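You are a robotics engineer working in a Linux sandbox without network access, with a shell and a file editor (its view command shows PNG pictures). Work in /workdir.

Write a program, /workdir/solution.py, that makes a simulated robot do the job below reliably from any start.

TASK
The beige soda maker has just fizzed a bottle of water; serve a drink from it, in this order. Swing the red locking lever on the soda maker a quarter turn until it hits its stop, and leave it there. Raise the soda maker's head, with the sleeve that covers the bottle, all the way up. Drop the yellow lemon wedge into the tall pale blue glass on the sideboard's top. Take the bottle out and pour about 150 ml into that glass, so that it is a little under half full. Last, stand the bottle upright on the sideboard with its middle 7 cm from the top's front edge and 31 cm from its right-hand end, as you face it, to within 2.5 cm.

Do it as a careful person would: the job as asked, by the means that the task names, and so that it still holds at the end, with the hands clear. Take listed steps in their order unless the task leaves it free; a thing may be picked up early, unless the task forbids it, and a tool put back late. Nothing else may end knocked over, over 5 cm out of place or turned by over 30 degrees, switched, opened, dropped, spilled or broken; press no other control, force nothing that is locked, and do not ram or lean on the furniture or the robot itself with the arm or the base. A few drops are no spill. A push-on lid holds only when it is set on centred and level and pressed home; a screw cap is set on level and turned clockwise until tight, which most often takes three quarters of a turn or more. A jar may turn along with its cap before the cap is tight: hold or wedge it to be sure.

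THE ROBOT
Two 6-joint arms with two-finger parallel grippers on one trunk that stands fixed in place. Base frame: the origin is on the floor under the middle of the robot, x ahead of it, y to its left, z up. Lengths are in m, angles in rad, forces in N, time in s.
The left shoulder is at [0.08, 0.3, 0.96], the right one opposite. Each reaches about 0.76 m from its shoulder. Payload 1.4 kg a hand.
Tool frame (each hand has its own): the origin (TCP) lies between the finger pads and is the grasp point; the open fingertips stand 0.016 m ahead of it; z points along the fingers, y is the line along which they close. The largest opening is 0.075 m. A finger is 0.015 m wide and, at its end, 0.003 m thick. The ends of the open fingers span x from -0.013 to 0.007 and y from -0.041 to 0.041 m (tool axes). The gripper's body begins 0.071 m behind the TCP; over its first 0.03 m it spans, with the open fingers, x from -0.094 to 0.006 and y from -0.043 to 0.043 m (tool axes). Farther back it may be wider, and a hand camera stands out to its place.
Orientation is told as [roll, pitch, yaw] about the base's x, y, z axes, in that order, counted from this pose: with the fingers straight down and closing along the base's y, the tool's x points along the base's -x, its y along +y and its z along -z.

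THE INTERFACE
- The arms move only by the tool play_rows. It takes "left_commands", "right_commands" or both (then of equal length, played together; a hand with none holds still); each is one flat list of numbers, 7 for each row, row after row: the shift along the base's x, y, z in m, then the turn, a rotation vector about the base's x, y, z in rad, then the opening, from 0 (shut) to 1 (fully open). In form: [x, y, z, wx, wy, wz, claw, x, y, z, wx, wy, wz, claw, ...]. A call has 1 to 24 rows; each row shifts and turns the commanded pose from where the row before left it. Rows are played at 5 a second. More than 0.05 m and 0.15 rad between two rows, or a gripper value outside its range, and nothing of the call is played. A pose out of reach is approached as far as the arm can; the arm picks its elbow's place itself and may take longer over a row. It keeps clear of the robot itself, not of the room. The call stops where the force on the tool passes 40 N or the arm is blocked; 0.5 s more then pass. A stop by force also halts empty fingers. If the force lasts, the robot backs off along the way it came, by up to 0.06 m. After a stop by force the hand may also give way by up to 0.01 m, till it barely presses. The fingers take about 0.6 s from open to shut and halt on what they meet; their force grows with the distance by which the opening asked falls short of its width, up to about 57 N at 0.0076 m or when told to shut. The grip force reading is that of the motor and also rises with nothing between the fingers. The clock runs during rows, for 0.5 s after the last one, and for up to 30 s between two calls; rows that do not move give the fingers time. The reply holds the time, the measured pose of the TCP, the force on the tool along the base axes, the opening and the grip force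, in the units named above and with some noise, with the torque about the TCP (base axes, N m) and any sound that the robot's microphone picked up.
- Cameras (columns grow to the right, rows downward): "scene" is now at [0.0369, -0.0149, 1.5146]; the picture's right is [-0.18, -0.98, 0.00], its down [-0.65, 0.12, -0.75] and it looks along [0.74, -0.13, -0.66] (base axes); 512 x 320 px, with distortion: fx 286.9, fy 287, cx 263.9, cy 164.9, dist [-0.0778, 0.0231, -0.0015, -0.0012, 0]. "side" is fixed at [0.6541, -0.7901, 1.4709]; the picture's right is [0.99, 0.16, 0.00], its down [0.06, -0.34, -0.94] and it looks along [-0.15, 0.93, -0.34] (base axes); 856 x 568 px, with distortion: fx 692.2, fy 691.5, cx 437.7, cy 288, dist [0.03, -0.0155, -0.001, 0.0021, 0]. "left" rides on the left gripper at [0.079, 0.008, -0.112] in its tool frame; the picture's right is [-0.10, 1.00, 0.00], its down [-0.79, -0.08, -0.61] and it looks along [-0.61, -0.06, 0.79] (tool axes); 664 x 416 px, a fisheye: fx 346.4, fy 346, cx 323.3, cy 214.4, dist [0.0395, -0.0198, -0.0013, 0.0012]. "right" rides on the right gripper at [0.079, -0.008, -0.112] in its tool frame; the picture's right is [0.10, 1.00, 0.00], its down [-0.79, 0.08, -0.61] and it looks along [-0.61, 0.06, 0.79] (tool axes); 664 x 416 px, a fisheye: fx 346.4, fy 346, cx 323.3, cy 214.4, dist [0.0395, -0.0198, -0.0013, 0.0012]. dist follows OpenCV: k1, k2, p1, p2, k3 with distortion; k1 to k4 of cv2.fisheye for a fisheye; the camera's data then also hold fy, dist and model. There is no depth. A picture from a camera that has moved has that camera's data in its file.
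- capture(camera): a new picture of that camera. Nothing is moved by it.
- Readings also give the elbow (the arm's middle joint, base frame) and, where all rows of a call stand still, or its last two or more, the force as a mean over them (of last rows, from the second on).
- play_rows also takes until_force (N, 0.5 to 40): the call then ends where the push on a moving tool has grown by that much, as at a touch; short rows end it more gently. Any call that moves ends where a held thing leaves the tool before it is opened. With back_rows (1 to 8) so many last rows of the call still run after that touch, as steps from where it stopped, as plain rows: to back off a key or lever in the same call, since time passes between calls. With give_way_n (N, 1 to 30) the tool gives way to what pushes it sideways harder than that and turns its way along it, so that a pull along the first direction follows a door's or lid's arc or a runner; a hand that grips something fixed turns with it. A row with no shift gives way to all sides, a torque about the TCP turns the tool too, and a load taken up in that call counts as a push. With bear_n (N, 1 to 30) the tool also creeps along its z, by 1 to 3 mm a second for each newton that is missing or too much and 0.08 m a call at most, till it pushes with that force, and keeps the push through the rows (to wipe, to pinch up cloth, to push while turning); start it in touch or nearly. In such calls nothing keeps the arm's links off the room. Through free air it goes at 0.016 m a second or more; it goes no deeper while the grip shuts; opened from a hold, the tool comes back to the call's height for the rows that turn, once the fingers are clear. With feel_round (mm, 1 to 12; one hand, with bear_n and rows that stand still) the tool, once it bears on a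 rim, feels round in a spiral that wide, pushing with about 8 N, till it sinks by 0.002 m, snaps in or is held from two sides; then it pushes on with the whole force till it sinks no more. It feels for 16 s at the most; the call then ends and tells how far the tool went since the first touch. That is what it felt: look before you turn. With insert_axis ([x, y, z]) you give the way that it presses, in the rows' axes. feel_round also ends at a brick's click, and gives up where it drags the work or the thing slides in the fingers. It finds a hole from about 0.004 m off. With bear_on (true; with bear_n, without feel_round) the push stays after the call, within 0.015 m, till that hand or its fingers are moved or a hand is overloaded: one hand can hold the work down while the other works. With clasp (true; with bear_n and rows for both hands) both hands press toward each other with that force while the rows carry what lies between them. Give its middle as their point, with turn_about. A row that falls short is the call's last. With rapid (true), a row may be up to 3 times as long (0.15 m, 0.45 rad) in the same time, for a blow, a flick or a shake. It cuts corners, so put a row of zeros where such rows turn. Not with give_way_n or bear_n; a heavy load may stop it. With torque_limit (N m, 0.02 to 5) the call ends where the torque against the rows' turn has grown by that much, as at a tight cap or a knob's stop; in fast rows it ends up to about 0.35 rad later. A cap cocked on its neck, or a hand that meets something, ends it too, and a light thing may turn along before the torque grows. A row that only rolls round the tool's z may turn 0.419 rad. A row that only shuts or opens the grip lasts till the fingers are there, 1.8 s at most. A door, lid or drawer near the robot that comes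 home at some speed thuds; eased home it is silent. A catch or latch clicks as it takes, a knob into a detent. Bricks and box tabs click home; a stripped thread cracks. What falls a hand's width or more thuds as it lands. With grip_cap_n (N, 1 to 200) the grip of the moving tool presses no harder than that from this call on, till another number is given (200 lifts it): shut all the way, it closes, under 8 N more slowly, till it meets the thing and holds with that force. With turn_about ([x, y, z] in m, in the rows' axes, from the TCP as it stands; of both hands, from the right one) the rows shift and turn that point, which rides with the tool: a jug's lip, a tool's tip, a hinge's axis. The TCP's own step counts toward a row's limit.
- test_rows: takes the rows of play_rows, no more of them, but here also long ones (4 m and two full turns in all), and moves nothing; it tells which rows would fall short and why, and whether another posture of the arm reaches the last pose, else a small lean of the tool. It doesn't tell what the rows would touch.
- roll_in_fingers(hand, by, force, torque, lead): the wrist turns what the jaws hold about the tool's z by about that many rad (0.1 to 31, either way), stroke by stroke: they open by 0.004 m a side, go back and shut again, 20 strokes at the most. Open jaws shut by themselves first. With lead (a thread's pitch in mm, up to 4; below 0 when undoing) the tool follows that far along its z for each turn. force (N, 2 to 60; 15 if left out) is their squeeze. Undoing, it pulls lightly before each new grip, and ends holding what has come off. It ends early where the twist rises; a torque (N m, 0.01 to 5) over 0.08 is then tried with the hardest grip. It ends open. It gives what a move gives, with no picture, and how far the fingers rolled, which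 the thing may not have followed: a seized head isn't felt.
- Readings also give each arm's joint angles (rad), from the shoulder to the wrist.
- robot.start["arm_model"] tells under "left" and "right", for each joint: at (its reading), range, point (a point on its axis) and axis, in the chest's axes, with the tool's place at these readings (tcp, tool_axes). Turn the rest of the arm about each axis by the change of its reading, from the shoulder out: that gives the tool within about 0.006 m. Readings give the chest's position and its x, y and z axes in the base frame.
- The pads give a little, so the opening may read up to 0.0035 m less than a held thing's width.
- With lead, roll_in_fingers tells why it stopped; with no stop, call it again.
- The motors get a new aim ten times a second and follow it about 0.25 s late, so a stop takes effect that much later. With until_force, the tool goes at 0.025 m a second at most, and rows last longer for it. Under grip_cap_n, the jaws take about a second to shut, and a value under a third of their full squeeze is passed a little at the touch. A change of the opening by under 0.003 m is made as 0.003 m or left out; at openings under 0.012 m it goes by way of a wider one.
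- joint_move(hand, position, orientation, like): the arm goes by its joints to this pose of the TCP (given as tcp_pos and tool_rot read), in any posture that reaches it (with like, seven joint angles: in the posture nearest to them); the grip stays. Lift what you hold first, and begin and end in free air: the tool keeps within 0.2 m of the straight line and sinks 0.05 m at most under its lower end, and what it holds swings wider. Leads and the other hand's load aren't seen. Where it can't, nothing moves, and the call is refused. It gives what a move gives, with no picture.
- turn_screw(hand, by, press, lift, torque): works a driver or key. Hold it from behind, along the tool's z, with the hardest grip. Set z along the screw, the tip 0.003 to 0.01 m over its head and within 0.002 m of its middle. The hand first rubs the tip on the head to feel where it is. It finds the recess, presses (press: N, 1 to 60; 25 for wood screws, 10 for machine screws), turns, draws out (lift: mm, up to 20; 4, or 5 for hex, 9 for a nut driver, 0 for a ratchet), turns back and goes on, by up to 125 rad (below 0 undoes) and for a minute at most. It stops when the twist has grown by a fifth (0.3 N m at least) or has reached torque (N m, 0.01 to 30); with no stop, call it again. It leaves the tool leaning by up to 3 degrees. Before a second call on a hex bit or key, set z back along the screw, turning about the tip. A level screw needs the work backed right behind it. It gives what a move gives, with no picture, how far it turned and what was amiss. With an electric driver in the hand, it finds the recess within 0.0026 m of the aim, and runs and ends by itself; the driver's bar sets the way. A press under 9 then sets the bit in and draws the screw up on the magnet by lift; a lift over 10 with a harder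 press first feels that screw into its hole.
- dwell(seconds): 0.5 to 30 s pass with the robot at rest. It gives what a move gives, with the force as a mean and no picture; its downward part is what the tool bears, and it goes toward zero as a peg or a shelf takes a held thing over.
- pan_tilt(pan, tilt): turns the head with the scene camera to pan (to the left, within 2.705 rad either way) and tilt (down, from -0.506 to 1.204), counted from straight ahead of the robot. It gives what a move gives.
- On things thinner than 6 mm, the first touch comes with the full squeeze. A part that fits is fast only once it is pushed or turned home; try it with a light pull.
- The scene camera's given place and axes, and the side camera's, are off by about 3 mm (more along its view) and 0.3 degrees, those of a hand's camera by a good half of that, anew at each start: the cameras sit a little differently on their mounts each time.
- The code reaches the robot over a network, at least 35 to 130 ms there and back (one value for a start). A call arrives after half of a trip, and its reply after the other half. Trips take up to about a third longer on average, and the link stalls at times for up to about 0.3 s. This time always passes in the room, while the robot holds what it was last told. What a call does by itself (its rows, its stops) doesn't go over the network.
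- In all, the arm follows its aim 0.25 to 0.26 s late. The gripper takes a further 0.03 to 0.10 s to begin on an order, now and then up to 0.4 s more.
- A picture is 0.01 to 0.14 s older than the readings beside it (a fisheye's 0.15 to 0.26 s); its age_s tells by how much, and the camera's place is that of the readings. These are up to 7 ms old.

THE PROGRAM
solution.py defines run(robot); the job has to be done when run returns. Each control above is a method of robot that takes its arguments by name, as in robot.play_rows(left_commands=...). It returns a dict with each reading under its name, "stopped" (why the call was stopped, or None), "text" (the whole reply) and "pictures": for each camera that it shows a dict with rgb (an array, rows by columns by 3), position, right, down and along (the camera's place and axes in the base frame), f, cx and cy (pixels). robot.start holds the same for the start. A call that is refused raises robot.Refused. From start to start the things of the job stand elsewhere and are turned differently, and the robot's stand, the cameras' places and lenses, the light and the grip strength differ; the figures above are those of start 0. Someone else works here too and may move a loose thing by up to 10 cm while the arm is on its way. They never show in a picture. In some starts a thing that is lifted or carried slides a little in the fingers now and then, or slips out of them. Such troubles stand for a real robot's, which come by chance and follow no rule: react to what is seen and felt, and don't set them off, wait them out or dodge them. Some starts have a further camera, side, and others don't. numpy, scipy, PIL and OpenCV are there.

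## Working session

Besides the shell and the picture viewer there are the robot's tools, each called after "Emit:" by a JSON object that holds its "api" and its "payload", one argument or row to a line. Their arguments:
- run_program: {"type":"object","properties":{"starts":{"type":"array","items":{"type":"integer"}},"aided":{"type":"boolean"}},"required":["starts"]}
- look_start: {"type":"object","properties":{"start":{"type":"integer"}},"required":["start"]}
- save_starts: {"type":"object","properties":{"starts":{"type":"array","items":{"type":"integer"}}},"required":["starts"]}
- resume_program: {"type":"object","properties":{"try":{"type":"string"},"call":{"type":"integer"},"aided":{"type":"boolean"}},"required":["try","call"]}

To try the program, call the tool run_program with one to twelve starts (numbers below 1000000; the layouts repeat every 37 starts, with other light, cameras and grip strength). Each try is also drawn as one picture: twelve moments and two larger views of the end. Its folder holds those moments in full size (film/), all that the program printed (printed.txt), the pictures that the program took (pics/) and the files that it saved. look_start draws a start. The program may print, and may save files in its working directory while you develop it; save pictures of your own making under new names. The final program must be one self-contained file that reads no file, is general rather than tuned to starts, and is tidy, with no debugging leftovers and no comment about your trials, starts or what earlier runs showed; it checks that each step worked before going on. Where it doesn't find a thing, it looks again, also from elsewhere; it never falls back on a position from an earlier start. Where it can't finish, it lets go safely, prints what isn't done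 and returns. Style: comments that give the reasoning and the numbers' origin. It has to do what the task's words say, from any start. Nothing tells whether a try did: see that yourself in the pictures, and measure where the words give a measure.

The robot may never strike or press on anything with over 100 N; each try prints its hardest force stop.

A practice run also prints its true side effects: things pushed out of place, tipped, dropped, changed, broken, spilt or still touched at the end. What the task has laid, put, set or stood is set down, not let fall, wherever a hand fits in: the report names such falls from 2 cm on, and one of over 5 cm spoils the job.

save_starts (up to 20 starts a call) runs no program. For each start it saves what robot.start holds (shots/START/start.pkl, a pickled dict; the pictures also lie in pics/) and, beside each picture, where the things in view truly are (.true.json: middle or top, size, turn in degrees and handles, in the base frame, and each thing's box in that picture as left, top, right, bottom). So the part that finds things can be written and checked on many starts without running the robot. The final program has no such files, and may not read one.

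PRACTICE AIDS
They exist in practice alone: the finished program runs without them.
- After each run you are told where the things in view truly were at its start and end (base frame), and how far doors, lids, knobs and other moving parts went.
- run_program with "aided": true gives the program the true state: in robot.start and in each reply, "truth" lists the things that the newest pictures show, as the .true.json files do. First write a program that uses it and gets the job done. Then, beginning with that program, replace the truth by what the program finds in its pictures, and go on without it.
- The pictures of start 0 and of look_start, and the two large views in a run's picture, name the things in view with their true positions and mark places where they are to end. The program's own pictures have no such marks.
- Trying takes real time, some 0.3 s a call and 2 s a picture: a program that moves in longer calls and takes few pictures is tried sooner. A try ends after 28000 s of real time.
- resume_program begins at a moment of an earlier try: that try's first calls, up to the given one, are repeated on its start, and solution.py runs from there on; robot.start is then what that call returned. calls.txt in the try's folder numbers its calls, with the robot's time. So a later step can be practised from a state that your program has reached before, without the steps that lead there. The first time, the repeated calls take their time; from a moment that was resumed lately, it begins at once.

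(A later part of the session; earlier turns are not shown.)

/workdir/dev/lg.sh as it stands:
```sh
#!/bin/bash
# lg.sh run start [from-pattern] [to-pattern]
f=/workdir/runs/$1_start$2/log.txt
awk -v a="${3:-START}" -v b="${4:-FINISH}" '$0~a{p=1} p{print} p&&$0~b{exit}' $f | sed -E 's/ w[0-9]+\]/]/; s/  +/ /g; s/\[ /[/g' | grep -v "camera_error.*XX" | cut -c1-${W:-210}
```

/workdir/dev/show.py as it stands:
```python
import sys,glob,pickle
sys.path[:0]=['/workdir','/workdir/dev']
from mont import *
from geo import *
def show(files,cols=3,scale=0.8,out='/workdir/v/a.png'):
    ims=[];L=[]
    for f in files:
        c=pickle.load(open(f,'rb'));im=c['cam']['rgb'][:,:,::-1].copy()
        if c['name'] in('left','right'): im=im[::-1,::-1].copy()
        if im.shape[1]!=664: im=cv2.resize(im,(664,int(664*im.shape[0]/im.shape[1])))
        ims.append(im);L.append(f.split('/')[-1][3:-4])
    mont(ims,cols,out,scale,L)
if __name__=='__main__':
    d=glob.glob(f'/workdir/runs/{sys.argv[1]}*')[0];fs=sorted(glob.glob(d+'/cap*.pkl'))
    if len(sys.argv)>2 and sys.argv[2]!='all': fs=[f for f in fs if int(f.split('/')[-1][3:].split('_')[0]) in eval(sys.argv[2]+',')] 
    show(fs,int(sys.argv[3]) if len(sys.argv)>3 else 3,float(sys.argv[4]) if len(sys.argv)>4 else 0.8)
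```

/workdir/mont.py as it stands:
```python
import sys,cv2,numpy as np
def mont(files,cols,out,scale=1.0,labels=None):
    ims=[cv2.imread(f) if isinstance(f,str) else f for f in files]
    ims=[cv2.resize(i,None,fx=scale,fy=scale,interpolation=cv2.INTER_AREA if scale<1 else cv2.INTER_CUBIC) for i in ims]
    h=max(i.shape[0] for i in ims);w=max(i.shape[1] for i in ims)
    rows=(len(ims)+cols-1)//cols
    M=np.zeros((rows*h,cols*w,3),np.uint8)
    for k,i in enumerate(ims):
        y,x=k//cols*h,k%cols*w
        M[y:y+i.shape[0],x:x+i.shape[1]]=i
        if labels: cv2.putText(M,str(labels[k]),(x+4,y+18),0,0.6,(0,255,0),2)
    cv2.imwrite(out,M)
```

```bash
cd /workdir; cat src/20_vision.py src/25_things.py
```

```text
# ---------------------------------------------------------------- pictures

class View:
    """A picture with its camera. hidden marks pixels that show the robot itself."""

    def __init__(self, camera):
        self.rgb, self.f = camera["rgb"], camera["f"]
        self.eye = np.asarray(camera["position"], float)
        self.axes = np.array([camera["right"], camera["down"], camera["along"]], float)
        self.focal = np.array([self.f, camera.get("fy", self.f)])
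        self.centre = np.array([camera["cx"], camera["cy"]])
        self.fisheye = camera.get("model") == "fisheye"
        self.k = np.r_[camera.get("dist", []), np.zeros(5)]
        self.height, self.width = self.rgb.shape[:2]
        self.hidden = np.zeros((self.height, self.width), np.uint8)
        # Logarithms make the light's strength and cast drop out of all differences.
        # The channels are brightness, red against blue, and green against the two.
        r, g, b = np.moveaxis(np.log(self.rgb.astype(np.float32) + 12), 2, 0)
        self.tones = cv2.GaussianBlur(np.dstack([(r + g + b) / 3, 2 * (r - b), 2 * g - r - b]), (0, 0), 0.7)
        self._edges = None

    def _bend(self, a, b):
        k1, k2, p1, p2, k3 = self.k[:5]
        rr = a * a + b * b
        return (1 + rr * (k1 + rr * (k2 + rr * k3)), 2 * p1 * a * b + p2 * (rr + 2 * a * a),
                p1 * (rr + 2 * b * b) + 2 * p2 * a * b)

    def _swell(self, angle):
        return np.polyval([*self.k[3::-1], 1], angle * angle)

    def pixel(self, P):
        x, y, z = np.moveaxis((np.asarray(P) - self.eye) @ self.axes.T, -1, 0)
        if self.fisheye:
            r = np.hypot(x, y) + 1e-12
            angle = np.minimum(np.arctan2(r, z), 1.6)
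            u, v = np.array([x, y]) / r * angle * self._swell(angle)
        else:
            z = np.maximum(z, 0.4 * np.hypot(x, y) + 1e-6)  # the lens model holds only near the picture
            scale, du, dv = self._bend(x / z, y / z)
            u, v = x / z * scale + du, y / z * scale + dv
        return np.stack([u, v], -1) * self.focal + self.centre

    def ray(self, pixels):
        u, v = np.moveaxis((np.asarray(pixels, float) - self.centre) / self.focal, -1, 0)
        if self.fisheye:
            angle = r = np.hypot(u, v) + 1e-12
            for _ in range(10):
                angle = r / self._swell(angle)
            d = [u / r * np.sin(angle), v / r * np.sin(angle), np.cos(angle)]
        else:
            a, b = u, v
            for _ in range(20):
                scale, du, dv = self._bend(a, b)
                a, b = (u - du) / scale, (v - dv) / scale
            d = [a, b, np.ones_like(a)]
        return unit(np.stack(d, -1) @ self.axes)

    def on_level(self, pixels, z):
        d = self.ray(pixels)
        return self.eye + d * (z - self.eye[2]) / d[..., 2:]

    def correct(self, shift, twist):
        """Move the camera to where it was found to be."""
        self.eye, self.axes = self.eye + shift, self.axes @ twist.T

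    def sample(self, pixels, image=None):
        q = np.asarray(pixels, np.float32)
        return cv2.remap(self.tones if image is None else image, q[..., 0], q[..., 1], cv2.INTER_LINEAR,
                         borderMode=cv2.BORDER_REPLICATE)

    def shows(self, pixels, margin=3):
        u, v = np.moveaxis(np.round(pixels).astype(int), -1, 0)
        inside = (u >= margin) & (u < self.width - margin) & (v >= margin) & (v < self.height - margin)
        return inside & (self.hidden[np.clip(v, 0, self.height - 1), np.clip(u, 0, self.width - 1)] == 0)

    def rim(self, solid):
        """Indices of the corners on a convex solid's outline."""
        d = solid - self.eye
        w = unit(unit(d).mean(0))
        u = unit(np.cross(w, [0.01, 0.02, 1.0]))
        flat = np.stack([d @ u, d @ np.cross(w, u)], 1) / np.maximum(d @ w, 1e-3)[:, None]
        return ConvexHull(flat, qhull_options="QJ").vertices

    def cover(self, solid, grow=0):
        """Mask of the pixels that a convex solid covers."""
        corners = solid[self.rim(solid)]
        loop = np.linspace(corners, np.roll(corners, -1, 0), 8, endpoint=False, axis=1).reshape(-1, 3)
        mask = np.zeros_like(self.hidden)
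        cv2.fillPoly(mask, [np.round(self.pixel(loop)).astype(np.int32)], 1)
        return cv2.dilate(mask, np.ones((2 * grow + 1,) * 2, np.uint8))

    def edges(self):
        """Twelve maps, one per direction, of how clear an edge across that direction is (0 to 1)."""
        if self._edges is None:
            soft = cv2.GaussianBlur(self.tones, (0, 0), 0.8)
            gx, gy = cv2.Sobel(soft, -1, 1, 0) / 8, cv2.Sobel(soft, -1, 0, 1) / 8
            size = [np.linalg.norm(gx * np.float32(np.cos(t)) + gy * np.float32(np.sin(t)), axis=2)
                    for t in np.arange(12) * np.pi / 12]
            lead = [np.maximum(size[k] - 1.5 * size[k - 6], 0) * (self.hidden == 0) for k in range(12)]
            self._edges = np.array([cv2.GaussianBlur(e / (e + 0.03), (0, 0), 1.2) for e in lead])
        return self._edges

    def blobs(self, mask, least):
        """The pixels (u, v) of each patch of the mask, largest first."""
        count, labels, stats, _ = cv2.connectedComponentsWithStats((mask & (self.hidden == 0)).astype(np.uint8))
        order = sorted((k for k in range(1, count) if stats[k, 4] >= least), key=lambda k: -stats[k, 4])
        return [np.argwhere(labels == k)[:, ::-1] for k in order]


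# ---------------------------------------------------------------- fitting shapes to a picture's edges
# A shape is a function from a few numbers (place, turn, ...) to named convex solids. Those whose
# name begins with "clear" hide nothing.

def rounded_box(a, b, z, corner=0.0, edge=0.0):
    """Corners of a box over the ranges a, b, z; corner rounds its upright edges, edge its level ones."""
    steps = [(edge - edge * np.cos(t), edge - edge * np.sin(t)) for t in (deg([0, 45, 90]) if edge else [0])]
    middles = [(a[1] - corner, b[1] - corner), (a[0] + corner, b[1] - corner),
               (a[0] + corner, b[0] + corner), (a[1] - corner, b[0] + corner)]
    return np.array([[ma + (corner - inset) * np.cos(t), mb + (corner - inset) * np.sin(t), level]
                     for rise, inset in steps for level in (z[0] + rise, z[1] - rise)
                     for k, (ma, mb) in enumerate(middles)
                     for t in deg(90 * k + np.linspace(0, 90, 5 if corner else 1))])


def lathe(*profile):
    """Corners of a round solid from (radius, height) pairs."""
    t = np.arange(32) * np.pi / 16
    return np.concatenate([np.stack([r * np.cos(t), r * np.sin(t), z + 0 * t], 1) for r, z in profile])


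def behind(solid, eye, P):
    """Which points the solid hides from the eye. It counts 1.5 mm smaller, so as not to hide its own skin."""
    planes = ConvexHull(solid).equations
    near, far = (Q @ planes[:, :3].T + planes[:, 3] + 0.0015 for Q in (eye, P))
    t = near / (near - far + 1e-12)
    enters, leaves = np.where((near > 0) & (far < 0), t, 0).max(1), np.where((near < 0) & (far > 0), t, 1).min(1)
    return (enters < leaves) & ~((near > 0) & (far > 0)).any(1)


class Outline:
    """Points along the visible outlines of solids, which can be followed as the solids move."""

    def __init__(self, view, solids, spacing):
        self.view, rows, first = view, [], 0
        for k, solid in enumerate(solids.values()):
            i = view.rim(solid)
            j, d = np.roll(i, -1), solid - view.eye
            length = np.linalg.norm(unit(d[j]) - unit(d[i]), axis=1) * view.f
            ends = np.r_[0, np.cumsum(length)]
            s = np.arange(spacing / 2, ends[-1], spacing)
            e = np.searchsorted(ends, s) - 1
            t, far = (s - ends[e]) / length[e], np.linalg.norm(d, axis=1)
            t = t * far[i[e]] / (t * far[i[e]] + (1 - t) * far[j[e]])
            rows.append([i[e] + first, j[e] + first, t, np.full(len(t), k)])
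            first += len(solid)
        self.i, self.j, self.t, part = (np.concatenate(column) for column in zip(*rows))
        P = self.points(solids)
        keep = view.shows(view.pixel(P)) & ((P - view.eye) @ view.axes[2] > 0.02)
        for k, (name, solid) in enumerate(solids.items()):
            if not name.startswith("clear"):
                others = keep & (part != k)
                keep[others] = ~behind(solid, view.eye, P[others])
        self.i, self.j, self.t = self.i[keep], self.j[keep], self.t[keep]
        self.names = np.array(list(solids))[part[keep]]
        self.pixels = view.pixel(P[keep])
        self.tangents = unit(view.pixel(self.points(solids, 1e-3)) - self.pixels)
        self.normals = self.tangents @ [[0, 1], [-1, 0]]
        self.kinds = np.round(np.arctan2(self.normals[:, 1], self.normals[:, 0]) * 12 / np.pi).astype(int) % 12

    def points(self, solids, further=0.0):
        V = np.concatenate(list(solids.values()))
        return V[self.i] + (self.t[:, None] + further) * (V[self.j] - V[self.i])

    def slopes(self, shape, x, spread):
        """The points' pixels at x, and how far they move for one spread of each number."""
        at = [self.view.pixel(self.points(shape(x + 0.01 * dx))) for dx in np.vstack([0 * spread, np.diag(spread)])]
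        return at[0], 100 * (np.stack(at[1:], 2) - at[0][..., None])

    def steps(self, reach):
        """Along each point's normal: the offsets of the picture's edges, and their clearness (0 to 1)."""
        s = np.arange(-reach - 1, reach + 1.01, 0.5)
        across = self.pixels[:, None] + s[:, None] * self.normals[:, None]
        tones = np.mean([self.view.sample(across + a * self.tangents[:, None]) for a in (-1.5, 0, 1.5)], 0)
        g = np.linalg.norm(tones[:, 2:] - tones[:, :-2], axis=2)
        a, b, c = g[:, :-2], g[:, 1:-1], g[:, 2:]
        offsets = s[2:-2] + 0.25 * np.clip((c - a) / np.maximum(2 * b - a - c, 1e-6), -1, 1)
        return offsets, np.where((b >= a) & (b > c), b * b / (b * b + 0.04 ** 2), 0)


class Fit:
    """The numbers x found, how well each outline point lies on an edge (0 to 1), and x's uncertainty."""

    def __init__(self, x, hits=np.zeros(0), names=np.zeros(0, str), error=None):
        self.x, self.hits, self.names, self.error = x, hits, names, error
        self.score = float(hits.mean()) if len(hits) else 0.0

    def part(self, name):
        hits = self.hits[np.char.startswith(self.names, name)]
        return float(hits.mean()) if len(hits) >= 4 else 0.0


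def settle(view, shape, x, guess, spread, widths=(3.0, 1.8, 1.1), spacing=3.0):
    """Pull the outline onto the edges near it, in ever narrower bands (px); guess +- spread is the prior."""
    for width in widths:
        line = Outline(view, shape(x), spacing)
        if len(line.pixels) < 10:
            return Fit(x)
        A = np.einsum("ij,ijk->ik", line.normals, line.slopes(shape, x, spread)[1])
        offsets, clearness = line.steps(int(3 * width) + 2)
        z = np.zeros(len(x))
        for _ in range(6):
            pull = clearness * np.exp(-0.5 * ((offsets - (A @ z)[:, None]) / width) ** 2)
            total = pull.sum(1)
            # Neighbouring points err alike, so four of them count as one.
            weight = total / (total + 0.25) / (4 * width ** 2)
            H = A.T @ (A * weight[:, None]) + np.eye(len(x))
            z = np.linalg.solve(H, A.T @ (weight * (pull * offsets).sum(1) / (total + 1e-9)) + (guess - x) / spread)
        x = x + z * spread
    return Fit(x, pull.max(1), line.names, np.sqrt(np.diag(np.linalg.inv(H))) * spread)


def seek(view, shape, guesses, spread, reach, tries=4):
    """Slide the outline of each guess over the picture by up to reach px, and settle it from the best places.

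    The first guess is the likeliest, and the middle of the prior."""
    line = Outline(view, shape(guesses[0]), 7.0)
    if len(line.pixels) < 8:
        return Fit(guesses[0])
    pad = reach + 40
    maps = np.pad(view.edges(), ((0, 0), (pad, pad), (pad, pad)))
    places = []
    for x in guesses:
        q = view.pixel(line.points(shape(x)))
        cells = np.clip(np.round(q).astype(int), -39, [view.width + 38, view.height + 38]) + pad
        match = sum(maps[k, v - reach:v + reach + 1:2, u - reach:u + reach + 1:2]
                    for k, (u, v) in zip(line.kinds, cells))
        for v, u in np.argwhere((match == maximum_filter(match, 5)) & (match > 0.8 * match.max())):
            places.append((match[v, u], x, q + [2 * u - reach, 2 * v - reach]))
    tried, fits = [], [Fit(guesses[0])]
    for _, x, q in sorted(places, key=lambda place: -place[0]):
        if len(tried) < tries and all(np.abs(q - other).mean() > 2.5 for other in tried):
            tried.append(q)
            for _ in range(2):
                pixels, A = line.slopes(shape, x, spread)
                A, miss = A.reshape(-1, len(x)) / 6, (q - pixels).ravel() / 6
                x = x + spread * np.linalg.solve(A.T @ A + np.eye(len(x)), A.T @ miss + (guesses[0] - x) / spread)
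            fits.append(settle(view, shape, x, guesses[0], spread))
    return max(fits, key=lambda fit: fit.score)


def as_seen(solids, eye, x):
    """The solids as they appear if the camera is off by the shift x[:3] and the turn x[3:6]."""
    R = turn(x[3:6])
    return {name: eye + (solid - eye - x[:3]) @ R for name, solid in solids.items()}




def camera_error(view, solids, shift, twist):
    """Fit how far the camera is off, which may be by about that shift and turn.

    Sliding the outline stands in for two of the turns. The third turn and the shifts are tried in ever finer steps."""
    spread, best = np.repeat([shift, twist], 3), Fit(np.zeros(6))
    steps = np.array([np.r_[shift * np.array(s[:3]), twist * s[3] * view.axes[2]]
                      for s in itertools.product((0, -1, 1), repeat=4)])
    for share in (1.3, 0.45):
        reach = int(2 * share * view.f * twist) + 8
        fit = seek(view, lambda x: as_seen(solids, view.eye, x), best.x + share * steps, spread, reach)
        best = max(best, fit, key=lambda fit: fit.score)
    return best
# ---------------------------------------------------------------- the things
# Their sizes were measured in calibrated pictures. Where they stand is always seen anew.

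TOP = 0.86  # height of the sideboard's top
# The maker's frame: origin under the nozzle, a toward its back, b to its left, z from the floor.
PIVOT = np.array([0.050, -0.058, 1.185])  # the lever's shaft, at half height of its red flag
HEAD_TRAVEL = 0.135
TAB_UNDERSIDE = 1.1227
BASE_TOP = 0.874
MAKER_BODY = {
    "base": rounded_box((-0.0705, 0.160), (-0.065, 0.065), (TOP, BASE_TOP), 0.04, 0.003),
    "column": rounded_box((0.0594, 0.1557), (-0.0502, 0.0502), (BASE_TOP, 1.30), 0.0285, 0.0065),
    "rail": rounded_box((0.0577, 0.0604), (-0.0113, 0.0113), (1.09, 1.2895))}
MAKER_HEAD = {
    "head": rounded_box((-0.0493, 0.0562), (-0.04, 0.04), (1.1124, 1.1553), 0.025, 0.0095),
    "tab": rounded_box((-0.0746, -0.0483), (-0.025, 0.025), (TAB_UNDERSIDE, 1.1326), 0.002, 0.002),
    "collar": lathe((0.0233, 1.1042), (0.0233, 1.1134))}
FLAG = rounded_box((-0.0038, 0.0038), (-0.0305, 0.018), (-0.012, 0.012), 0.002, 0.002)
LATCH_TOP, HEAD_UNDERSIDE = 1.168, 1.1124
# The bottle, from its foot up: body, cone and neck.
BOTTLE_R, NECK_R, SHOULDER_H, NECK_H, BOTTLE_H = 0.04, 0.0165, 0.1575, 0.213, 0.23
BOTTLE = {"clear bottle": lathe((BOTTLE_R, 0), (BOTTLE_R, SHOULDER_H), (NECK_R, NECK_H))}
NECK = {"clear neck": lathe((NECK_R, NECK_H), (NECK_R, BOTTLE_H)),
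        "clear ring": lathe((0.021, NECK_H - 0.0017), (0.021, NECK_H - 0.0003))}
GLASS_R, RIM, GLASS_FLOOR = 0.036, TOP + 0.13, TOP + 0.008
GLASS = {"clear glass": lathe((0.0317, TOP), (GLASS_R, RIM)),
         "clear glass, outer rim": lathe((GLASS_R, RIM - 3e-4), (GLASS_R, RIM)),
         "clear glass, inner rim": lathe((0.0337, RIM - 3e-4), (0.0337, RIM))}
GLASS_INSIDE = {"clear inside": lathe((0.0287, GLASS_FLOOR), (0.0335, RIM))}  # from close by, this shows as well
LEMON = rounded_box((-0.021, 0.021), (-0.006, 0.006), (TOP, TOP + 0.014), 0.0055)
LEMON_Z = TOP + 0.007
FILTER = {"tank": lathe((0.0676, 0.142), (0.0747, 0.36)), "ring": lathe((0.078, 0.257), (0.078, 0.263))}  # on legs
SLAB, TOP_DEPTH = 0.02, 0.5  # the thickness of the sideboard's top, and from its front edge to the wall


def moved(solids, place):
    return {name: place + solid for name, solid in solids.items()}


def glass_inside(z):
    """The glass's inner radius at that height."""
    return np.interp(z, [GLASS_FLOOR, RIM], [0.0287, 0.0335])


def glass_holds(z):
    """The ml in the glass with the water at that height: a cone's frustum, less 5 ml for the wedge."""
    r0, r = glass_inside(GLASS_FLOOR), glass_inside(z)
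    return 1e6 * np.pi / 3 * (z - GLASS_FLOOR) * (r0 * r0 + r0 * r + r * r) - 5


def tilt_that_leaves(ml):
    """The bottle's tilt at which so much lies under its lip, summed over slices of its inside."""
    z, x = np.arange(0.004, BOTTLE_H, 0.001)[:, None], np.arange(-BOTTLE_R, BOTTLE_R, 0.0005)
    lip = NECK_R - 0.0025
    r = np.interp(z, [SHOULDER_H, NECK_H], [BOTTLE_R - 0.001, lip])
    cells = np.sqrt(np.maximum(r * r - x * x, 0))  # twice this in m, by 1 by 0.5 mm, is this in ml
    tilts = deg(np.arange(100, 39, -1.0))
    return np.interp(ml, [cells[(z - BOTTLE_H) * np.cos(t) < (x - lip) * np.sin(t)].sum() for t in tilts], tilts)


class Frame:
    """Where a thing stands and which way it faces."""

    def __init__(self, x, y, yaw=0.0):
        self.origin, self.yaw = np.array([x, y, 0.0]), yaw

    def place(self, local):
        return self.origin + np.asarray(local) @ about(2, self.yaw).T

    def local(self, point):
        return (np.asarray(point) - self.origin) @ about(2, self.yaw)


class Maker(Frame):
    def __init__(self, x, y, yaw, lever=0.0, lift=0.0):
        super().__init__(x, y, yaw)
        self.lever, self.lift = lever, lift

    def solids(self, bottle=True):
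        parts = {**MAKER_BODY, **moved(MAKER_HEAD, self.lift * UP), "flag": PIVOT + FLAG @ about(2, self.lever).T,
                 **(moved(BOTTLE, BASE_TOP * UP) if bottle else {})}
        return {name: self.place(solid) for name, solid in parts.items()}

    def changed(self, **numbers):
        x, y, _ = self.origin
        return Maker(**{"x": x, "y": y, "yaw": self.yaw, "lever": self.lever, "lift": self.lift, **numbers})

    def body_blocks(self):
        return [block(self.place([0.045, 0, 0]), self.yaw, 0.115, 0.065, TOP, BASE_TOP, 0.04),
                block(self.place([0.107, 0, 0]), self.yaw, 0.05, 0.05, TOP, 1.30, 0.028),
                block(self.place([0.075, -0.055, 0]), self.yaw, 0.032, 0.014, 1.14, 1.153)]  # the lever's bracket

    def head_blocks(self):
        """Head, collar, fizz button, nozzle and, last, the tab."""
        z = self.lift
        return [block(self.place([0.003, 0, 0]), self.yaw, 0.053, 0.04, 1.119 + z, 1.148 + z, 0.025),
                block(self.place([0.003, 0, 0]), self.yaw, 0.048, 0.035, HEAD_UNDERSIDE + z, 1.156 + z, 0.02),
                post(self.origin, 0.0233, 1.104 + z, 1.12 + z),
                post(self.place([0.005, 0, 0]), 0.022, 1.15 + z, 1.164 + z),
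                post(self.origin, 0.003, 0.976 + z, 1.11 + z),
                block(self.place([-0.06, 0, 0]), self.yaw, 0.015, 0.025, TAB_UNDERSIDE + z, 1.133 + z)]

    def lever_blocks(self):
        """The red flag and the steel latch under it."""
        yaw = self.yaw + self.lever
        pivot, left = self.place(PIVOT), heading(yaw + np.pi / 2)
        return [block(pivot - 0.006 * left, yaw, 0.004, 0.0245, 1.173, 1.197),
                block(pivot + 0.017 * left, yaw, 0.005, 0.023, 1.156, LATCH_TOP)]


def bottle_blocks(foot):
    z = foot[2]
    return [post(foot, BOTTLE_R, z, z + 0.172), post(foot, 0.034, z, z + 0.192), post(foot, 0.026, z, z + NECK_H),
            post(foot, NECK_R, z, z + BOTTLE_H)]
```

```bash
cd /workdir; python3 dev/show.py 048_start19 "12,13" 2 1.0
```

```text
(no output)
```

View /workdir/v/a.png

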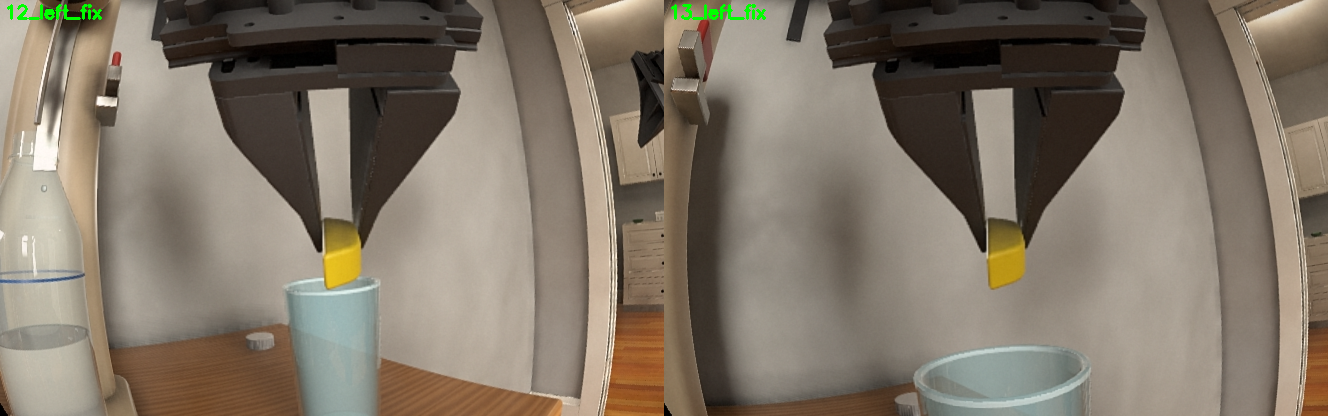

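```bash
cd /workdir; cat dev/gl_data.py; cat dev/gl_test.py; W=170 bash dev/lg.sh 048 19 | cut -c1-170 | tail -60
```

```text
# hand pictures near the glass, with a reference pose from maker + glass at their true places
import sys;sys.path[:0]=['/workdir','/workdir/dev']
from offs import *
import re
from multiprocessing import Pool
INNER={"clear inside":lathe((0.0287,GLASS_FLOOR),(0.0335,RIM))}
def one(f):
    d=f.rsplit('/',1)[0];c=pickle.load(open(f,'rb'));n=int(re.search(r'cap(\d+)',f)[1]);T=c['T']
    if 'tall glass' not in T or 'soda maker head' not in T or T['soda maker head']['now']>0.01: return
    a=arm_of(c);g=np.r_[T['tall glass']['centre'][:2],0];p,R=a.read()
    if not 0.007<a.gap()<0.04 or np.linalg.norm(p-g-RIM*UP)>0.2: return
    if a.gap()>0.025 and T['soda bottle']['tilt']<40: return
    txt=open(d+'/log.txt').read()
    tot=[(int(m[1]),np.array(m[2].split(),float)/1000,deg(np.array(m[3].split(),float))) for m in re.finditer(r'learn '+a.side[0]+r' cap (\d+) moved \[.*?\] total \[(.*?)\] \[(.*?)\]',txt)]
    prev=[t for t in tot if t[0]<n]
    if not prev: return
    _,dp,dw=prev[-1]
    for h in sorted(glob.glob(d+f'/cap*_{a.side}_*.pkl'))[:6]:
        cc=pickle.load(open(h,'rb'));b=arm_of(cc);b.camera=a.camera;b.in_tool_frame(cc['cam']);a.camera=b.camera
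    v=a.in_tool_frame(c['cam']);p,R=p+dp,turn(dw)@R;v.correct(p+R@v.eye-v.eye,R)
    m=maker_of(T);sol={**m.solids(a.gap()<0.025),**moved({**GLASS,**INNER},g)}
    fit=camera_error(v,sol,0.012,0.05);tw=turn(fit.x[3:6])
    return dict(f=f,gap=a.gap(),eye=v.eye,axes=v.axes,hidden=v.hidden,p=p,g=g,ref=v.eye+fit.x[:3]+tw@(p-v.eye),x=fit.x,score=fit.score,n=len(fit.hits),nm=(~np.char.startswith(fit.names,'clear')).sum())
if __name__=='__main__':
    fs=sorted(glob.glob('/workdir/runs/04[2457]*/cap*_[lr]*_fix.pkl'))
    D=[d for d in Pool(2).map(one,fs,4) if d];pickle.dump(D,open('/tmp/gldata.pkl','wb'));print(len(D))
from gl_data import *
D=[d for d in pickle.load(open('/tmp/gldata.pkl','rb')) if d['score']>0.56 and d['nm']>60]
def f1(a):
    d,sol=a;v=View(pickle.load(open(d['f'],'rb'))['cam']);v.eye,v.axes,v.hidden=d['eye'],d['axes'],d['hidden']
    near=d['gap']<0.025 and np.linalg.norm(d['p']-d['g']-RIM*UP)<0.075
    fit=camera_error(v,moved(sol,d['g']),*(NEARLY_RIGHT if near else FAR_OFF));p=v.eye+fit.x[:3]+turn(fit.x[3:6])@(d['p']-v.eye)
    e=p-d['ref'];ah=level(d['g']-v.eye)
    return 'near' if near else 'far' if d['gap']<0.025 else 'pour',fit.score,np.array([e@ah,e@np.cross(UP,ah),e[2]])*1000
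def test(name,sol,show=False):
    R=Pool(2).map(f1,[(d,sol) for d in D])
    for k in ('far','near','pour'):
        E=np.array([r[2] for r in R if r[0]==k]);S=np.array([r[1] for r in R if r[0]==k])
        if len(E): print(name,k,len(E),'mean',E.mean(0),'sd',E.std(0),'max',np.abs(E).max(0),'score %.2f min %.2f'%(S.mean(),S.min()),flush=True)
    if show:
        for d,r in zip(D,R): print(d['f'][14:32],r[0],'%.2f'%r[1],r[2].round(),'ref %.2f %d'%(d['score'],d['nm']))
if __name__=='__main__':
    test('now',GLASS);test('inner',{**GLASS,**INNER})
[27 218s] plan_drop NONE
[27 218s] plan_handover l c0.84 room 31 spare 21 p [484 104 879] az -69 pitch -55 wyaw -25 roll 73 gap 0.065 
[29 224s] trim miss [1 0 2] [0.2 -0.3 -0.2] lead [0 0 0]
[33 229s] TROUBLE serve_lemon the fingers don't meet the top | lever 90 pivot [703 60] lift 135 wedge [502 105 870] glass [580 -90 925] bottle [653 118 989]
[35 231s] locate_maker [698 61 1185] 0.2 | lever 90 pivot [703 60] lift 135 wedge [484 149 936] glass [580 -90 925] bottle [653 118 989]
[36 231s] camera_error score 0.75 n 215 shift [-2 -1 2] turn [0.1 0. -0. ]
[36 231s] fit_moving score 0.76 n 215 shift [-2 -1 2] turn [0.1 0. -0. ] value 1.5449 +- 0.1081 part 0.82 0.74 | lever 90 pivot [703 60] lift 135 wedge [484 149 936] glas
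[37 231s] find_glass [580 -91 0] true [580 -90 925]
[37 231s] locate_glass floor change 0.02
[37 231s] BEGIN serve_lemon
[37 231s] plan_drop NONE
[37 231s] plan_handover l c1.02 room 33 spare 40 p [483 104 879] az -54 pitch -55 wyaw -17 roll 56 gap 0.065 
[39 235s] trim miss [1 0 1] [0.2 -0.1 -0.2] lead [0 0 0]
[43 240s] TROUBLE serve_lemon the fingers don't meet the top | lever 90 pivot [703 60] lift 135 wedge [498 104 870] glass [580 -90 925] bottle [653 118 989]
[45 242s] locate_maker [697 61 1185] 0.1 | lever 90 pivot [703 60] lift 135 wedge [469 142 935] glass [580 -90 925] bottle [653 118 989]
[46 242s] camera_error score 0.76 n 213 shift [-1 0 1] turn [0. -0. -0.]
[46 242s] fit_moving score 0.76 n 212 shift [-1 0 1] turn [0. -0. -0.] value 1.5497 +- 0.1087 part 0.78 0.75 | lever 90 pivot [703 60] lift 135 wedge [469 142 935] glass 
[47 242s] find_glass [580 -91 0] true [580 -90 925]
[47 242s] locate_glass floor change 0.02
[47 242s] BEGIN serve_lemon
[47 242s] plan_drop NONE
[47 242s] plan_handover l c1.21 room 35 spare 48 p [482 103 879] az -39 pitch -55 wyaw -7 roll 41 gap 0.065 
[49 246s] trim miss [1 0 1] [0.1 -0. -0.4] lead [0 0 0]
[53 251s] TROUBLE serve_lemon the fingers don't meet the top | lever 90 pivot [703 60] lift 135 wedge [495 103 871] glass [580 -90 925] bottle [653 118 989]
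[55 253s] locate_maker [697 61 1185] 0.0 | lever 90 pivot [703 60] lift 135 wedge [459 133 936] glass [580 -90 925] bottle [653 118 989]
[56 253s] camera_error score 0.76 n 194 shift [-1 -1 1] turn [0. -0. -0.]
[56 253s] fit_moving score 0.76 n 193 shift [-2 -1 1] turn [0. -0. -0.] value 1.5456 +- 0.1083 part 0.80 0.75 | lever 90 pivot [703 60] lift 135 wedge [458 134 936] glass
[57 253s] find_glass [580 -91 0] true [580 -90 925]
[57 253s] locate_glass floor change 0.02
[57 253s] BEGIN serve_lemon
[57 253s] plan_drop NONE
[57 253s] plan_handover l c1.26 room 31 spare 21 p [484 104 879] az -69 pitch -55 wyaw -25 roll 73 gap 0.065 
[59 258s] trim miss [1 0 0] [0.3 -0.2 -0. ] lead [0 0 0]
[63 262s] TROUBLE serve_lemon the fingers don't meet the top | lever 90 pivot [703 60] lift 135 wedge [502 105 871] glass [580 -90 925] bottle [653 118 989]
[65 264s] locate_maker [698 61 1185] 0.1 | lever 90 pivot [703 60] lift 135 wedge [484 149 936] glass [580 -90 925] bottle [653 118 989]
[66 264s] camera_error score 0.75 n 215 shift [-2 -1 2] turn [0.1 0. -0. ]
[66 264s] fit_moving score 0.76 n 215 shift [-2 -1 2] turn [0.1 0. -0. ] value 1.5457 +- 0.1080 part 0.83 0.72 | lever 90 pivot [703 60] lift 135 wedge [484 149 936] glas
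[67 264s] find_glass [580 -91 0] true [580 -90 925]
[67 264s] locate_glass floor change 0.01
[67 264s] BEGIN serve_lemon
[67 264s] plan_drop NONE
[67 264s] plan_handover l c1.28 room 34 spare 33 p [481 100 879] az -9 pitch -55 wyaw 12 roll 12 gap 0.065 
[70 271s] trim miss [-1 1 -1] [0.1 0.3 -0. ] lead [2 0 2]
[74 276s] TROUBLE serve_lemon the fingers don't meet the top | lever 90 pivot [703 60] lift 135 wedge [494 97 875] glass [580 -90 925] bottle [653 118 989]
[76 278s] locate_maker [696 60 1185] 0.6 | lever 90 pivot [703 60] lift 135 wedge [448 106 943] glass [580 -90 925] bottle [653 118 989]
[77 278s] camera_error score 0.74 n 163 shift [-1 -1 0] turn [0.1 -0. -0. ]
[77 278s] fit_moving score 0.73 n 164 shift [-1 -1 0] turn [0.1 -0. -0. ] value 1.5677 +- 0.1023 part 0.71 0.73 | lever 90 pivot [703 60] lift 135 wedge [448 106 943] gla
[78 278s] find_glass [580 -91 0] true [580 -90 925]
[78 278s] locate_glass floor change 0.01
[78 278s] BEGIN serve_lemon
[78 278s] plan_drop NONE
[78 278s] plan_handover l c1.41 room 35 spare 46 p [481 101 879] az -24 pitch -55 wyaw 3 roll 26 gap 0.065 
[80 282s] trim miss [-1 0 0] [0.2 0.2 0. ] lead [2 0 2]
[84 287s] TROUBLE serve_lemon the fingers don't meet the top | lever 90 pivot [703 60] lift 135 wedge [494 101 873] glass [580 -90 925] bottle [653 118 989]
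[86 289s] locate_maker [696 61 1185] 0.3 | lever 90 pivot [703 60] lift 135 wedge [452 120 940] glass [580 -90 925] bottle [653 118 989]
[87 289s] camera_error score 0.78 n 183 shift [-2 -1 1] turn [0.1 0. -0. ]
[87 289s] fit_moving score 0.78 n 183 shift [-2 -1 1] turn [0.1 0. -0. ] value 1.5601 +- 0.1026 part 0.73 0.74 | lever 90 pivot [703 60] lift 135 wedge [452 120 940] glas
[88 289s] find_glass [580 -91 0] true [580 -90 925]
[88 289s] locate_glass floor change 0.01
[89 294s] FINISH lever 90 pivot [703 60] lift 135 wedge [304 597 1116] glass [580 -90 925] bottle [653 118 989]
```

```bash
cd /workdir; cat src/80_bottle.py
```

```text
# ---------------------------------------------------------------- the bottle
# Its body is wider than the jaws open, so it is held by the neck, with the fingers pointing a little up.

GRIP_PITCH = deg(8)
MOUTH = np.array([-0.009, 0.0, 0.009])  # its mouth in the tool frame, with the fingers just above its cone
WANTED = 150.0                          # ml
GOAL = [0.07, 0.31, TOP]                # from the top's front edge and from its right-hand end
# While it tilts (degrees): how far its mouth is short of the glass's middle and above the rim, and the hand's turn.
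# Turned round the neck, the lower finger slopes down to the glass, so that no water runs back along it.
# The more it is turned, the more the bottle's weight swivels it in the fingers.
POUR_PATH = np.array([[0, 0.12, 0.13, 0], [30, 0.07, 0.12, 0], [55, 0.03, 0.10, 4], [72, 0.018, 0.07, 12],
                      [79, 0.014, 0.05, 12], [83, 0.013, 0.045, 12]])


class Grip:
    """How the bottle sits in the hand: its mouth shifted by x[:3] in the tool frame, and swivelled by x[3]."""

    def __init__(self, x=np.zeros(4)):
        self.slid, self.mouth = x[0], MOUTH + x[:3]
        self.axes = aim(0, GRIP_PITCH - x[3])  # the tool's, while the bottle is upright

    def place(self, points):
        """Points of the bottle, from its foot, in the tool frame."""
        return self.mouth + (points - BOTTLE_H * UP) @ self.axes

    def balls(self):
        heights, radii = np.array([0.03, 0.06, 0.09, 0.12, 0.15, 0.185, 0.215]), [0.042] * 5 + [0.028, 0.018]
        return np.c_[self.place(heights[:, None] * UP), radii]

    def standing(self, foot, yaw):
        """The hand's pose with the bottle upright on that spot."""
        R = about(2, yaw) @ self.axes
        return foot + BOTTLE_H * UP - R @ self.mouth, R

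    def pouring(self, glass, yaw, hand, tilt):
        """The hand's pose when it has rolled to its left (hand 1) or right."""
        out = heading(yaw + hand * QUARTER)
        short, high, turned = (np.interp(np.degrees(tilt), POUR_PATH[:, 0], POUR_PATH[:, k]) for k in (1, 2, 3))
        R = turn(tilt * np.cross(UP, out)) @ about(2, yaw + hand * deg(turned)) @ self.axes
        return glass - short * out + (RIM + high) * UP - R @ self.mouth, R


def is_on_pads(arm):
    """On the pads, the neck reads 0.0345 m wide. Behind them, where the fingers hold it badly, under 0.031 m."""
    return arm.gap() > 0.0325


def sight_grip(work, arm):
    """See how the bottle sits now. The neck leaves it some 0.017 m to slide, and it may swivel."""
    view, (p, R), last = arm.look(), arm.pose(), work.grip.place(0 * UP)

    def shape(x):
        return {name: p + Grip(x).place(solid) @ R.T for name, solid in {**BOTTLE, **NECK}.items()}

    depths = (-0.006, 0.001) if is_on_pads(arm) else (-0.024, -0.017)
    guesses = np.array(list(itertools.product((-0.002, 0.005, 0.012), [0], depths, deg(np.arange(-12, 37, 8)))))
    fits = [settle(view, shape, guess, guess * [1, 0, 1, 1], np.array([0.005, 0.002, 0.003, 0.07]), (5, 3, 1.8, 1.1))
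            for guess in guesses]
    # From this close, the clear bottle's edges are faint. So nearness to the last grip counts, too.
    fit = max(fits, key=lambda fit: fit.score - np.linalg.norm(Grip(fit.x).place(0 * UP) - last))
    if fit.score > FAIR_FIT / 2:
        work.grip = Grip(fit.x)
        arm.load = work.grip.balls()


def weight(work):
    return 0.0098 * (work.fill + 60) * UP  # the empty bottle weighs about 60 g


def room_with_bottle(work, arm, poses, blocks):
    return clearance(arm.side, poses, np.vstack([hand_balls(arm.side, 0.035), work.grip.balls()]), blocks).min()


def plan_pour(work, arm):
    """The side of the glass that the bottle comes from is the better one, as it is carried less far."""
    plans, start = [], arm.meant()[0] if work.bottle is None else work.bottle + BOTTLE_H * UP
    for off, hand in itertools.product(deg(np.arange(-50, 51, 10)), (1, -1)):
        yaw = bearing(arm.side, work.glass) + off
        poses = [work.grip.pouring(work.glass, yaw, hand, tilt) for tilt in deg([0, 15, 30, 45, 60, 75, 92])]
        cost = 0.3 * abs(off) + 0.4 * np.linalg.norm(poses[0][0] - start)
        plans.append(Plan(arm, 0.035, poses, cost, yaw=yaw, hand=hand))
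    blocks, glass = work.blocks("bottle", "glass", "top"), [post(work.glass, GLASS_R, TOP, RIM)]
    return work.choose(plans, lambda plan: min(room_with_bottle(work, arm, plan.poses, blocks) - 0.01,
                                               room_with_bottle(work, arm, plan.poses[:4], glass)),
                       wanted=0.012, least_spare=0.015)


def plan_stand(work, arm, foot):
    plans = [Plan(arm, FULL_GAP, [work.grip.standing(foot + up * UP, yaw) for up in (0, 0.04)], 0.3 * abs(off),
                  foot=foot, yaw=yaw)
             for off in deg(np.arange(-50, 51, 10)) for yaw in [bearing(arm.side, foot) + off]]
    blocks = work.blocks("bottle", "top")
    return work.choose(plans, lambda plan: min(
        room_with_bottle(work, arm, plan.poses, blocks),
        plan.gaps(blocks, [backed(plan.poses[0], by) for by in (0, 0.05, 0.1)]).min()), wanted=0.01, least_spare=0.012)


def plan_take(work):
    """Under the nozzle it has 0.007 m to rise, so it slides off the maker's base first, and not to the top's very edge.

    A hand that can also pour comes first."""
    foot, plans = work.bottle, []
    ends = [foot + 0.035 * UP] if foot[2] == TOP else [
        work.maker.place(-0.125 * heading(out) + (BASE_TOP + 0.012) * UP) for out in deg(np.arange(-45, 76, 15))]
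    for arm in work.arms:
        then = plan_stand(work, arm, work.top.place(GOAL)) if is_poured(work) else plan_pour(work, arm)
        for off, end in itertools.product(deg(np.arange(-50, 51, 10)), ends):
            yaw = bearing(arm.side, foot) + off
            free = foot + 0.01 * UP if foot[2] == TOP else foot - 0.033 * heading(yaw)
            cost = 0.3 * abs(off) + 0.05 * (1 + level(end - free) @ heading(yaw))
            cost += (then.cost if then else 2.5) + 4 * max(0.07 - work.top.local(end)[0], 0)
            plans.append(Plan(arm, FULL_GAP, [work.grip.standing(spot, yaw) for spot in (foot, free, end)], cost))
    blocks, above = work.blocks("bottle", "base", "top", "head"), work.maker.head_blocks()

    def room(plan):
        way_in, way_out = [backed(plan.poses[0], by) for by in (0, 0.03, 0.06, 0.1)], along(plan.poses, 0.02)
        return min(plan.gaps(blocks + above, way_in).min(), room_with_bottle(work, plan.arm, way_out, blocks),
                   gaps_to(above, way_out, hand_balls(plan.arm.side, 0.035)).min())

    return work.choose(plans, room, wanted=0.008, least_spare=0.012)


def take_bottle(work):
    work.grip = Grip()
    plan = plan_take(work)
    if not plan:
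        raise Trouble("no hand gets at the bottle")
    arm, heavy = plan.arm, weight(work)
    work.approach(plan)
    arm.set_gap(0, grip_cap_n=200)
    if not -0.004 < arm.gap() - 2 * NECK_R < 0.008:  # a little low, the fingers meet the cone
        raise Trouble("the fingers missed the bottle's neck")
    # The soft arm is told to bear the weight, and somewhat more against its own friction.
    arm.holds, arm.load, arm.push_at = "bottle", work.grip.balls(), work.grip.place(0.08 * UP)
    arm.goal, work.bottle = arm.read(), None
    offset, rows = arm.meant()[0] - plan.poses[0][0], []
    for (p, R), speed, share in zip(plan.poses, (0.03, 0.04, 0.06), (0.89, 1.07, 1.22)):
        rows += arm.rows_through([(p + offset, R)], speed, share * heavy)
    arm.play(rows)


def tilt_to(work, plan, tilt, push=None):
    plan.arm.carry([work.grip.pouring(work.glass, plan.yaw, plan.hand, tilt)], push)


def watch_glass(work, arm):
    """The ml in the glass, or None if no water shows. The same picture keeps the bottle's mouth over the glass."""
    view, solids = arm.look(), moved(GLASS, work.glass)
    fit = seek(view, lambda x: as_seen(solids, view.eye, x), np.zeros((1, 6)), np.repeat([0.003, 0.012], 3), 16, 2)
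    if fit.score < FAIR_FIT:
        raise Trouble("the glass went out of sight")
    arm.learn(view, fit.x)
    return water_in(view, work.glass)


def let_run(work, plan, tilt, onset, most):
    """Tilt on until the water in the glass, with what is still to come, makes the amount. Returns the last tilt.

    By the bottle's shape, a degree lets out some 33 ml, over about 2.5 s. The tilt is known only to a degree
    or so, so it grows slowly, and what is seen in the glass tells when to stop."""
    then, before, waited = 0.0, None, 0
    for _ in range(25):
        tilt_to(work, plan, tilt)
        ml, now = watch_glass(work, plan.arm), plan.arm.readings["time_s"]
        if ml:
            work.poured, rate = ml, np.clip((ml - before) / (now - then), 0, 30) if before else 15
            if ml + 12 + 0.5 * rate > WANTED:  # some 12 ml follow while the bottle tilts back
                break
            if ml + 2.5 * rate < WANTED:
                tilt += deg(0.6)
        elif tilt < most:
            tilt = min(tilt + deg(1.5 if tilt < onset else 0.7), most)
        elif (waited := waited + 1) > 2:
            break
        then, before = now, ml
    return tilt


def pour(work, plan):
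    arm, full = plan.arm, work.fill + work.poured
    onset, most = tilt_that_leaves(work.fill) + deg(0.5), tilt_that_leaves(full - WANTED) + deg(2)
    steps = [tilt for tilt in deg([30, 55]) if tilt < onset - deg(20)]
    try:
        for tilt in steps + [onset - deg(14)]:
            tilt_to(work, plan, tilt)
        work.fix_by_glass(arm)
        sight_grip(work, arm)
        if needs_new_grip(work, arm, 0.009):
            raise Trouble("the bottle slid in the fingers")
        tilt_to(work, plan, onset - deg(7))
        arm.trim(0.005, 2)
        tilt = onset - deg(2)
        # Each round ends with a look at still water. If none shows yet, the bottle tilts less than the hand.
        for further in deg([0, 2, 4, 6]):
            tilt = let_run(work, plan, tilt, onset, most + further)
            tilt_to(work, plan, tilt - deg(8))
            arm.robot.dwell(seconds=0.7)
            work.poured = watch_glass(work, arm) or work.poured
            if work.poured > WANTED - 15:
                break
            tilt -= deg(0.3)
    finally:
        work.fill = full - work.poured
        if not arm.has_lost_it():
            for tilt in steps[::-1] + [0]:
                tilt_to(work, plan, tilt, 1.25 * weight(work))
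    if not work.poured:
        raise Hopeless("no water shows in the glass")
    if not is_poured(work):
        raise Trouble("too little water shows in the glass")


def stand_bottle(work, plan):
    arm, work.plan = plan.arm, plan
    work.travel(arm, plan.poses[1])
    work.fix(arm, FAR_OFF)
    sight_grip(work, arm)
    p, R = work.grip.standing(plan.foot, plan.yaw)
    arm.carry([(p + 0.018 * UP, R)])
    arm.trim(0.006, 2)
    work.fix(arm)
    # With the push taken off, the bottle's own weight sets it down. With nothing under it, it sinks by 0.02 m.
    down, bearing_it = (p - 0.002 * UP, R), arm.push
    arm.play([row for push in (bearing_it, 1.5 * UP, -0.5 * UP) for row in arm.rows_through([down], 0.04, push)]
             + [STILL])
    if arm.miss()[0][2] > 0.011:
        arm.carry([plan.poses[1]], bearing_it)
        raise Trouble("the bottle doesn't meet the top")
    p, R = arm.pose()
    work.bottle = (p + R @ work.grip.place(0 * UP)) * [1, 1, 0] + TOP * UP
    arm.let_go(FULL_GAP)
    arm.follow([(p - 0.1 * level(R[:, 2]) + 0.02 * UP, R)], 0.1, push=0 * UP)
    work.park(arm)
    work.locate_bottle()


def plan_stand_aside(work, arm, for_other=True):
    """A place to stand the bottle for the while, apart from where it is to end, and in reach of the other hand."""
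    spots = [work.top.place([a, b, TOP]) for a in (0.06, 0.09, 0.12) for b in np.arange(0.08, 0.7, 0.03)]
    blocks, hands, pairs = work.blocks("top"), [arm, work.other(arm) if for_other else arm], []
    for foot in spots:
        if np.linalg.norm(foot - work.top.place(GOAL)) > 0.055 and distance_to(blocks, foot + 0.01 * UP) > 0.06:
            pairs.append([plan_stand(work, hand, foot) for hand in hands])
    return min(filter(all, pairs), key=lambda pair: pair[0].cost + pair[1].cost, default=[None])[0]


def is_poured(work):
    return work.poured > WANTED - 25


def needs_new_grip(work, arm, leeway):
    """Held by its lip or behind the pads, it may break out when tilted. If no grip lasts, that is risked."""
    is_poor = work.grip.slid > leeway or not is_on_pads(arm)
    work.slides += is_poor
    return is_poor and work.slides < 4


def pour_drink(work):
    if not work.holder("bottle"):
        take_bottle(work)
    arm = work.holder("bottle")
    plan = work.plan = plan_pour(work, arm)
    if plan:
        work.travel(arm, plan.poses[0])
        sight_grip(work, arm)
        if not needs_new_grip(work, arm, 0.006):
            return pour(work, plan)
    aside = plan_stand_aside(work, arm, for_other=not plan)
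    if not aside:
        raise Trouble("the bottle can't be brought to the glass")
    stand_bottle(work, aside)


def is_in_place(work):
    """Of the 0.025 m allowed, 0.009 m are kept back for the errors in seeing the bottle and the top's corner."""
    return work.bottle is not None and np.linalg.norm(work.bottle - work.top.place(GOAL)) < 0.016


def put_bottle_in_place(work):
    if not work.holder("bottle"):
        take_bottle(work)
    arm = work.holder("bottle")
    plan = plan_stand(work, arm, work.top.place(GOAL)) or plan_stand_aside(work, arm)
    if not plan:
        raise Trouble("the bottle can't be brought to its place")
    stand_bottle(work, plan)
```

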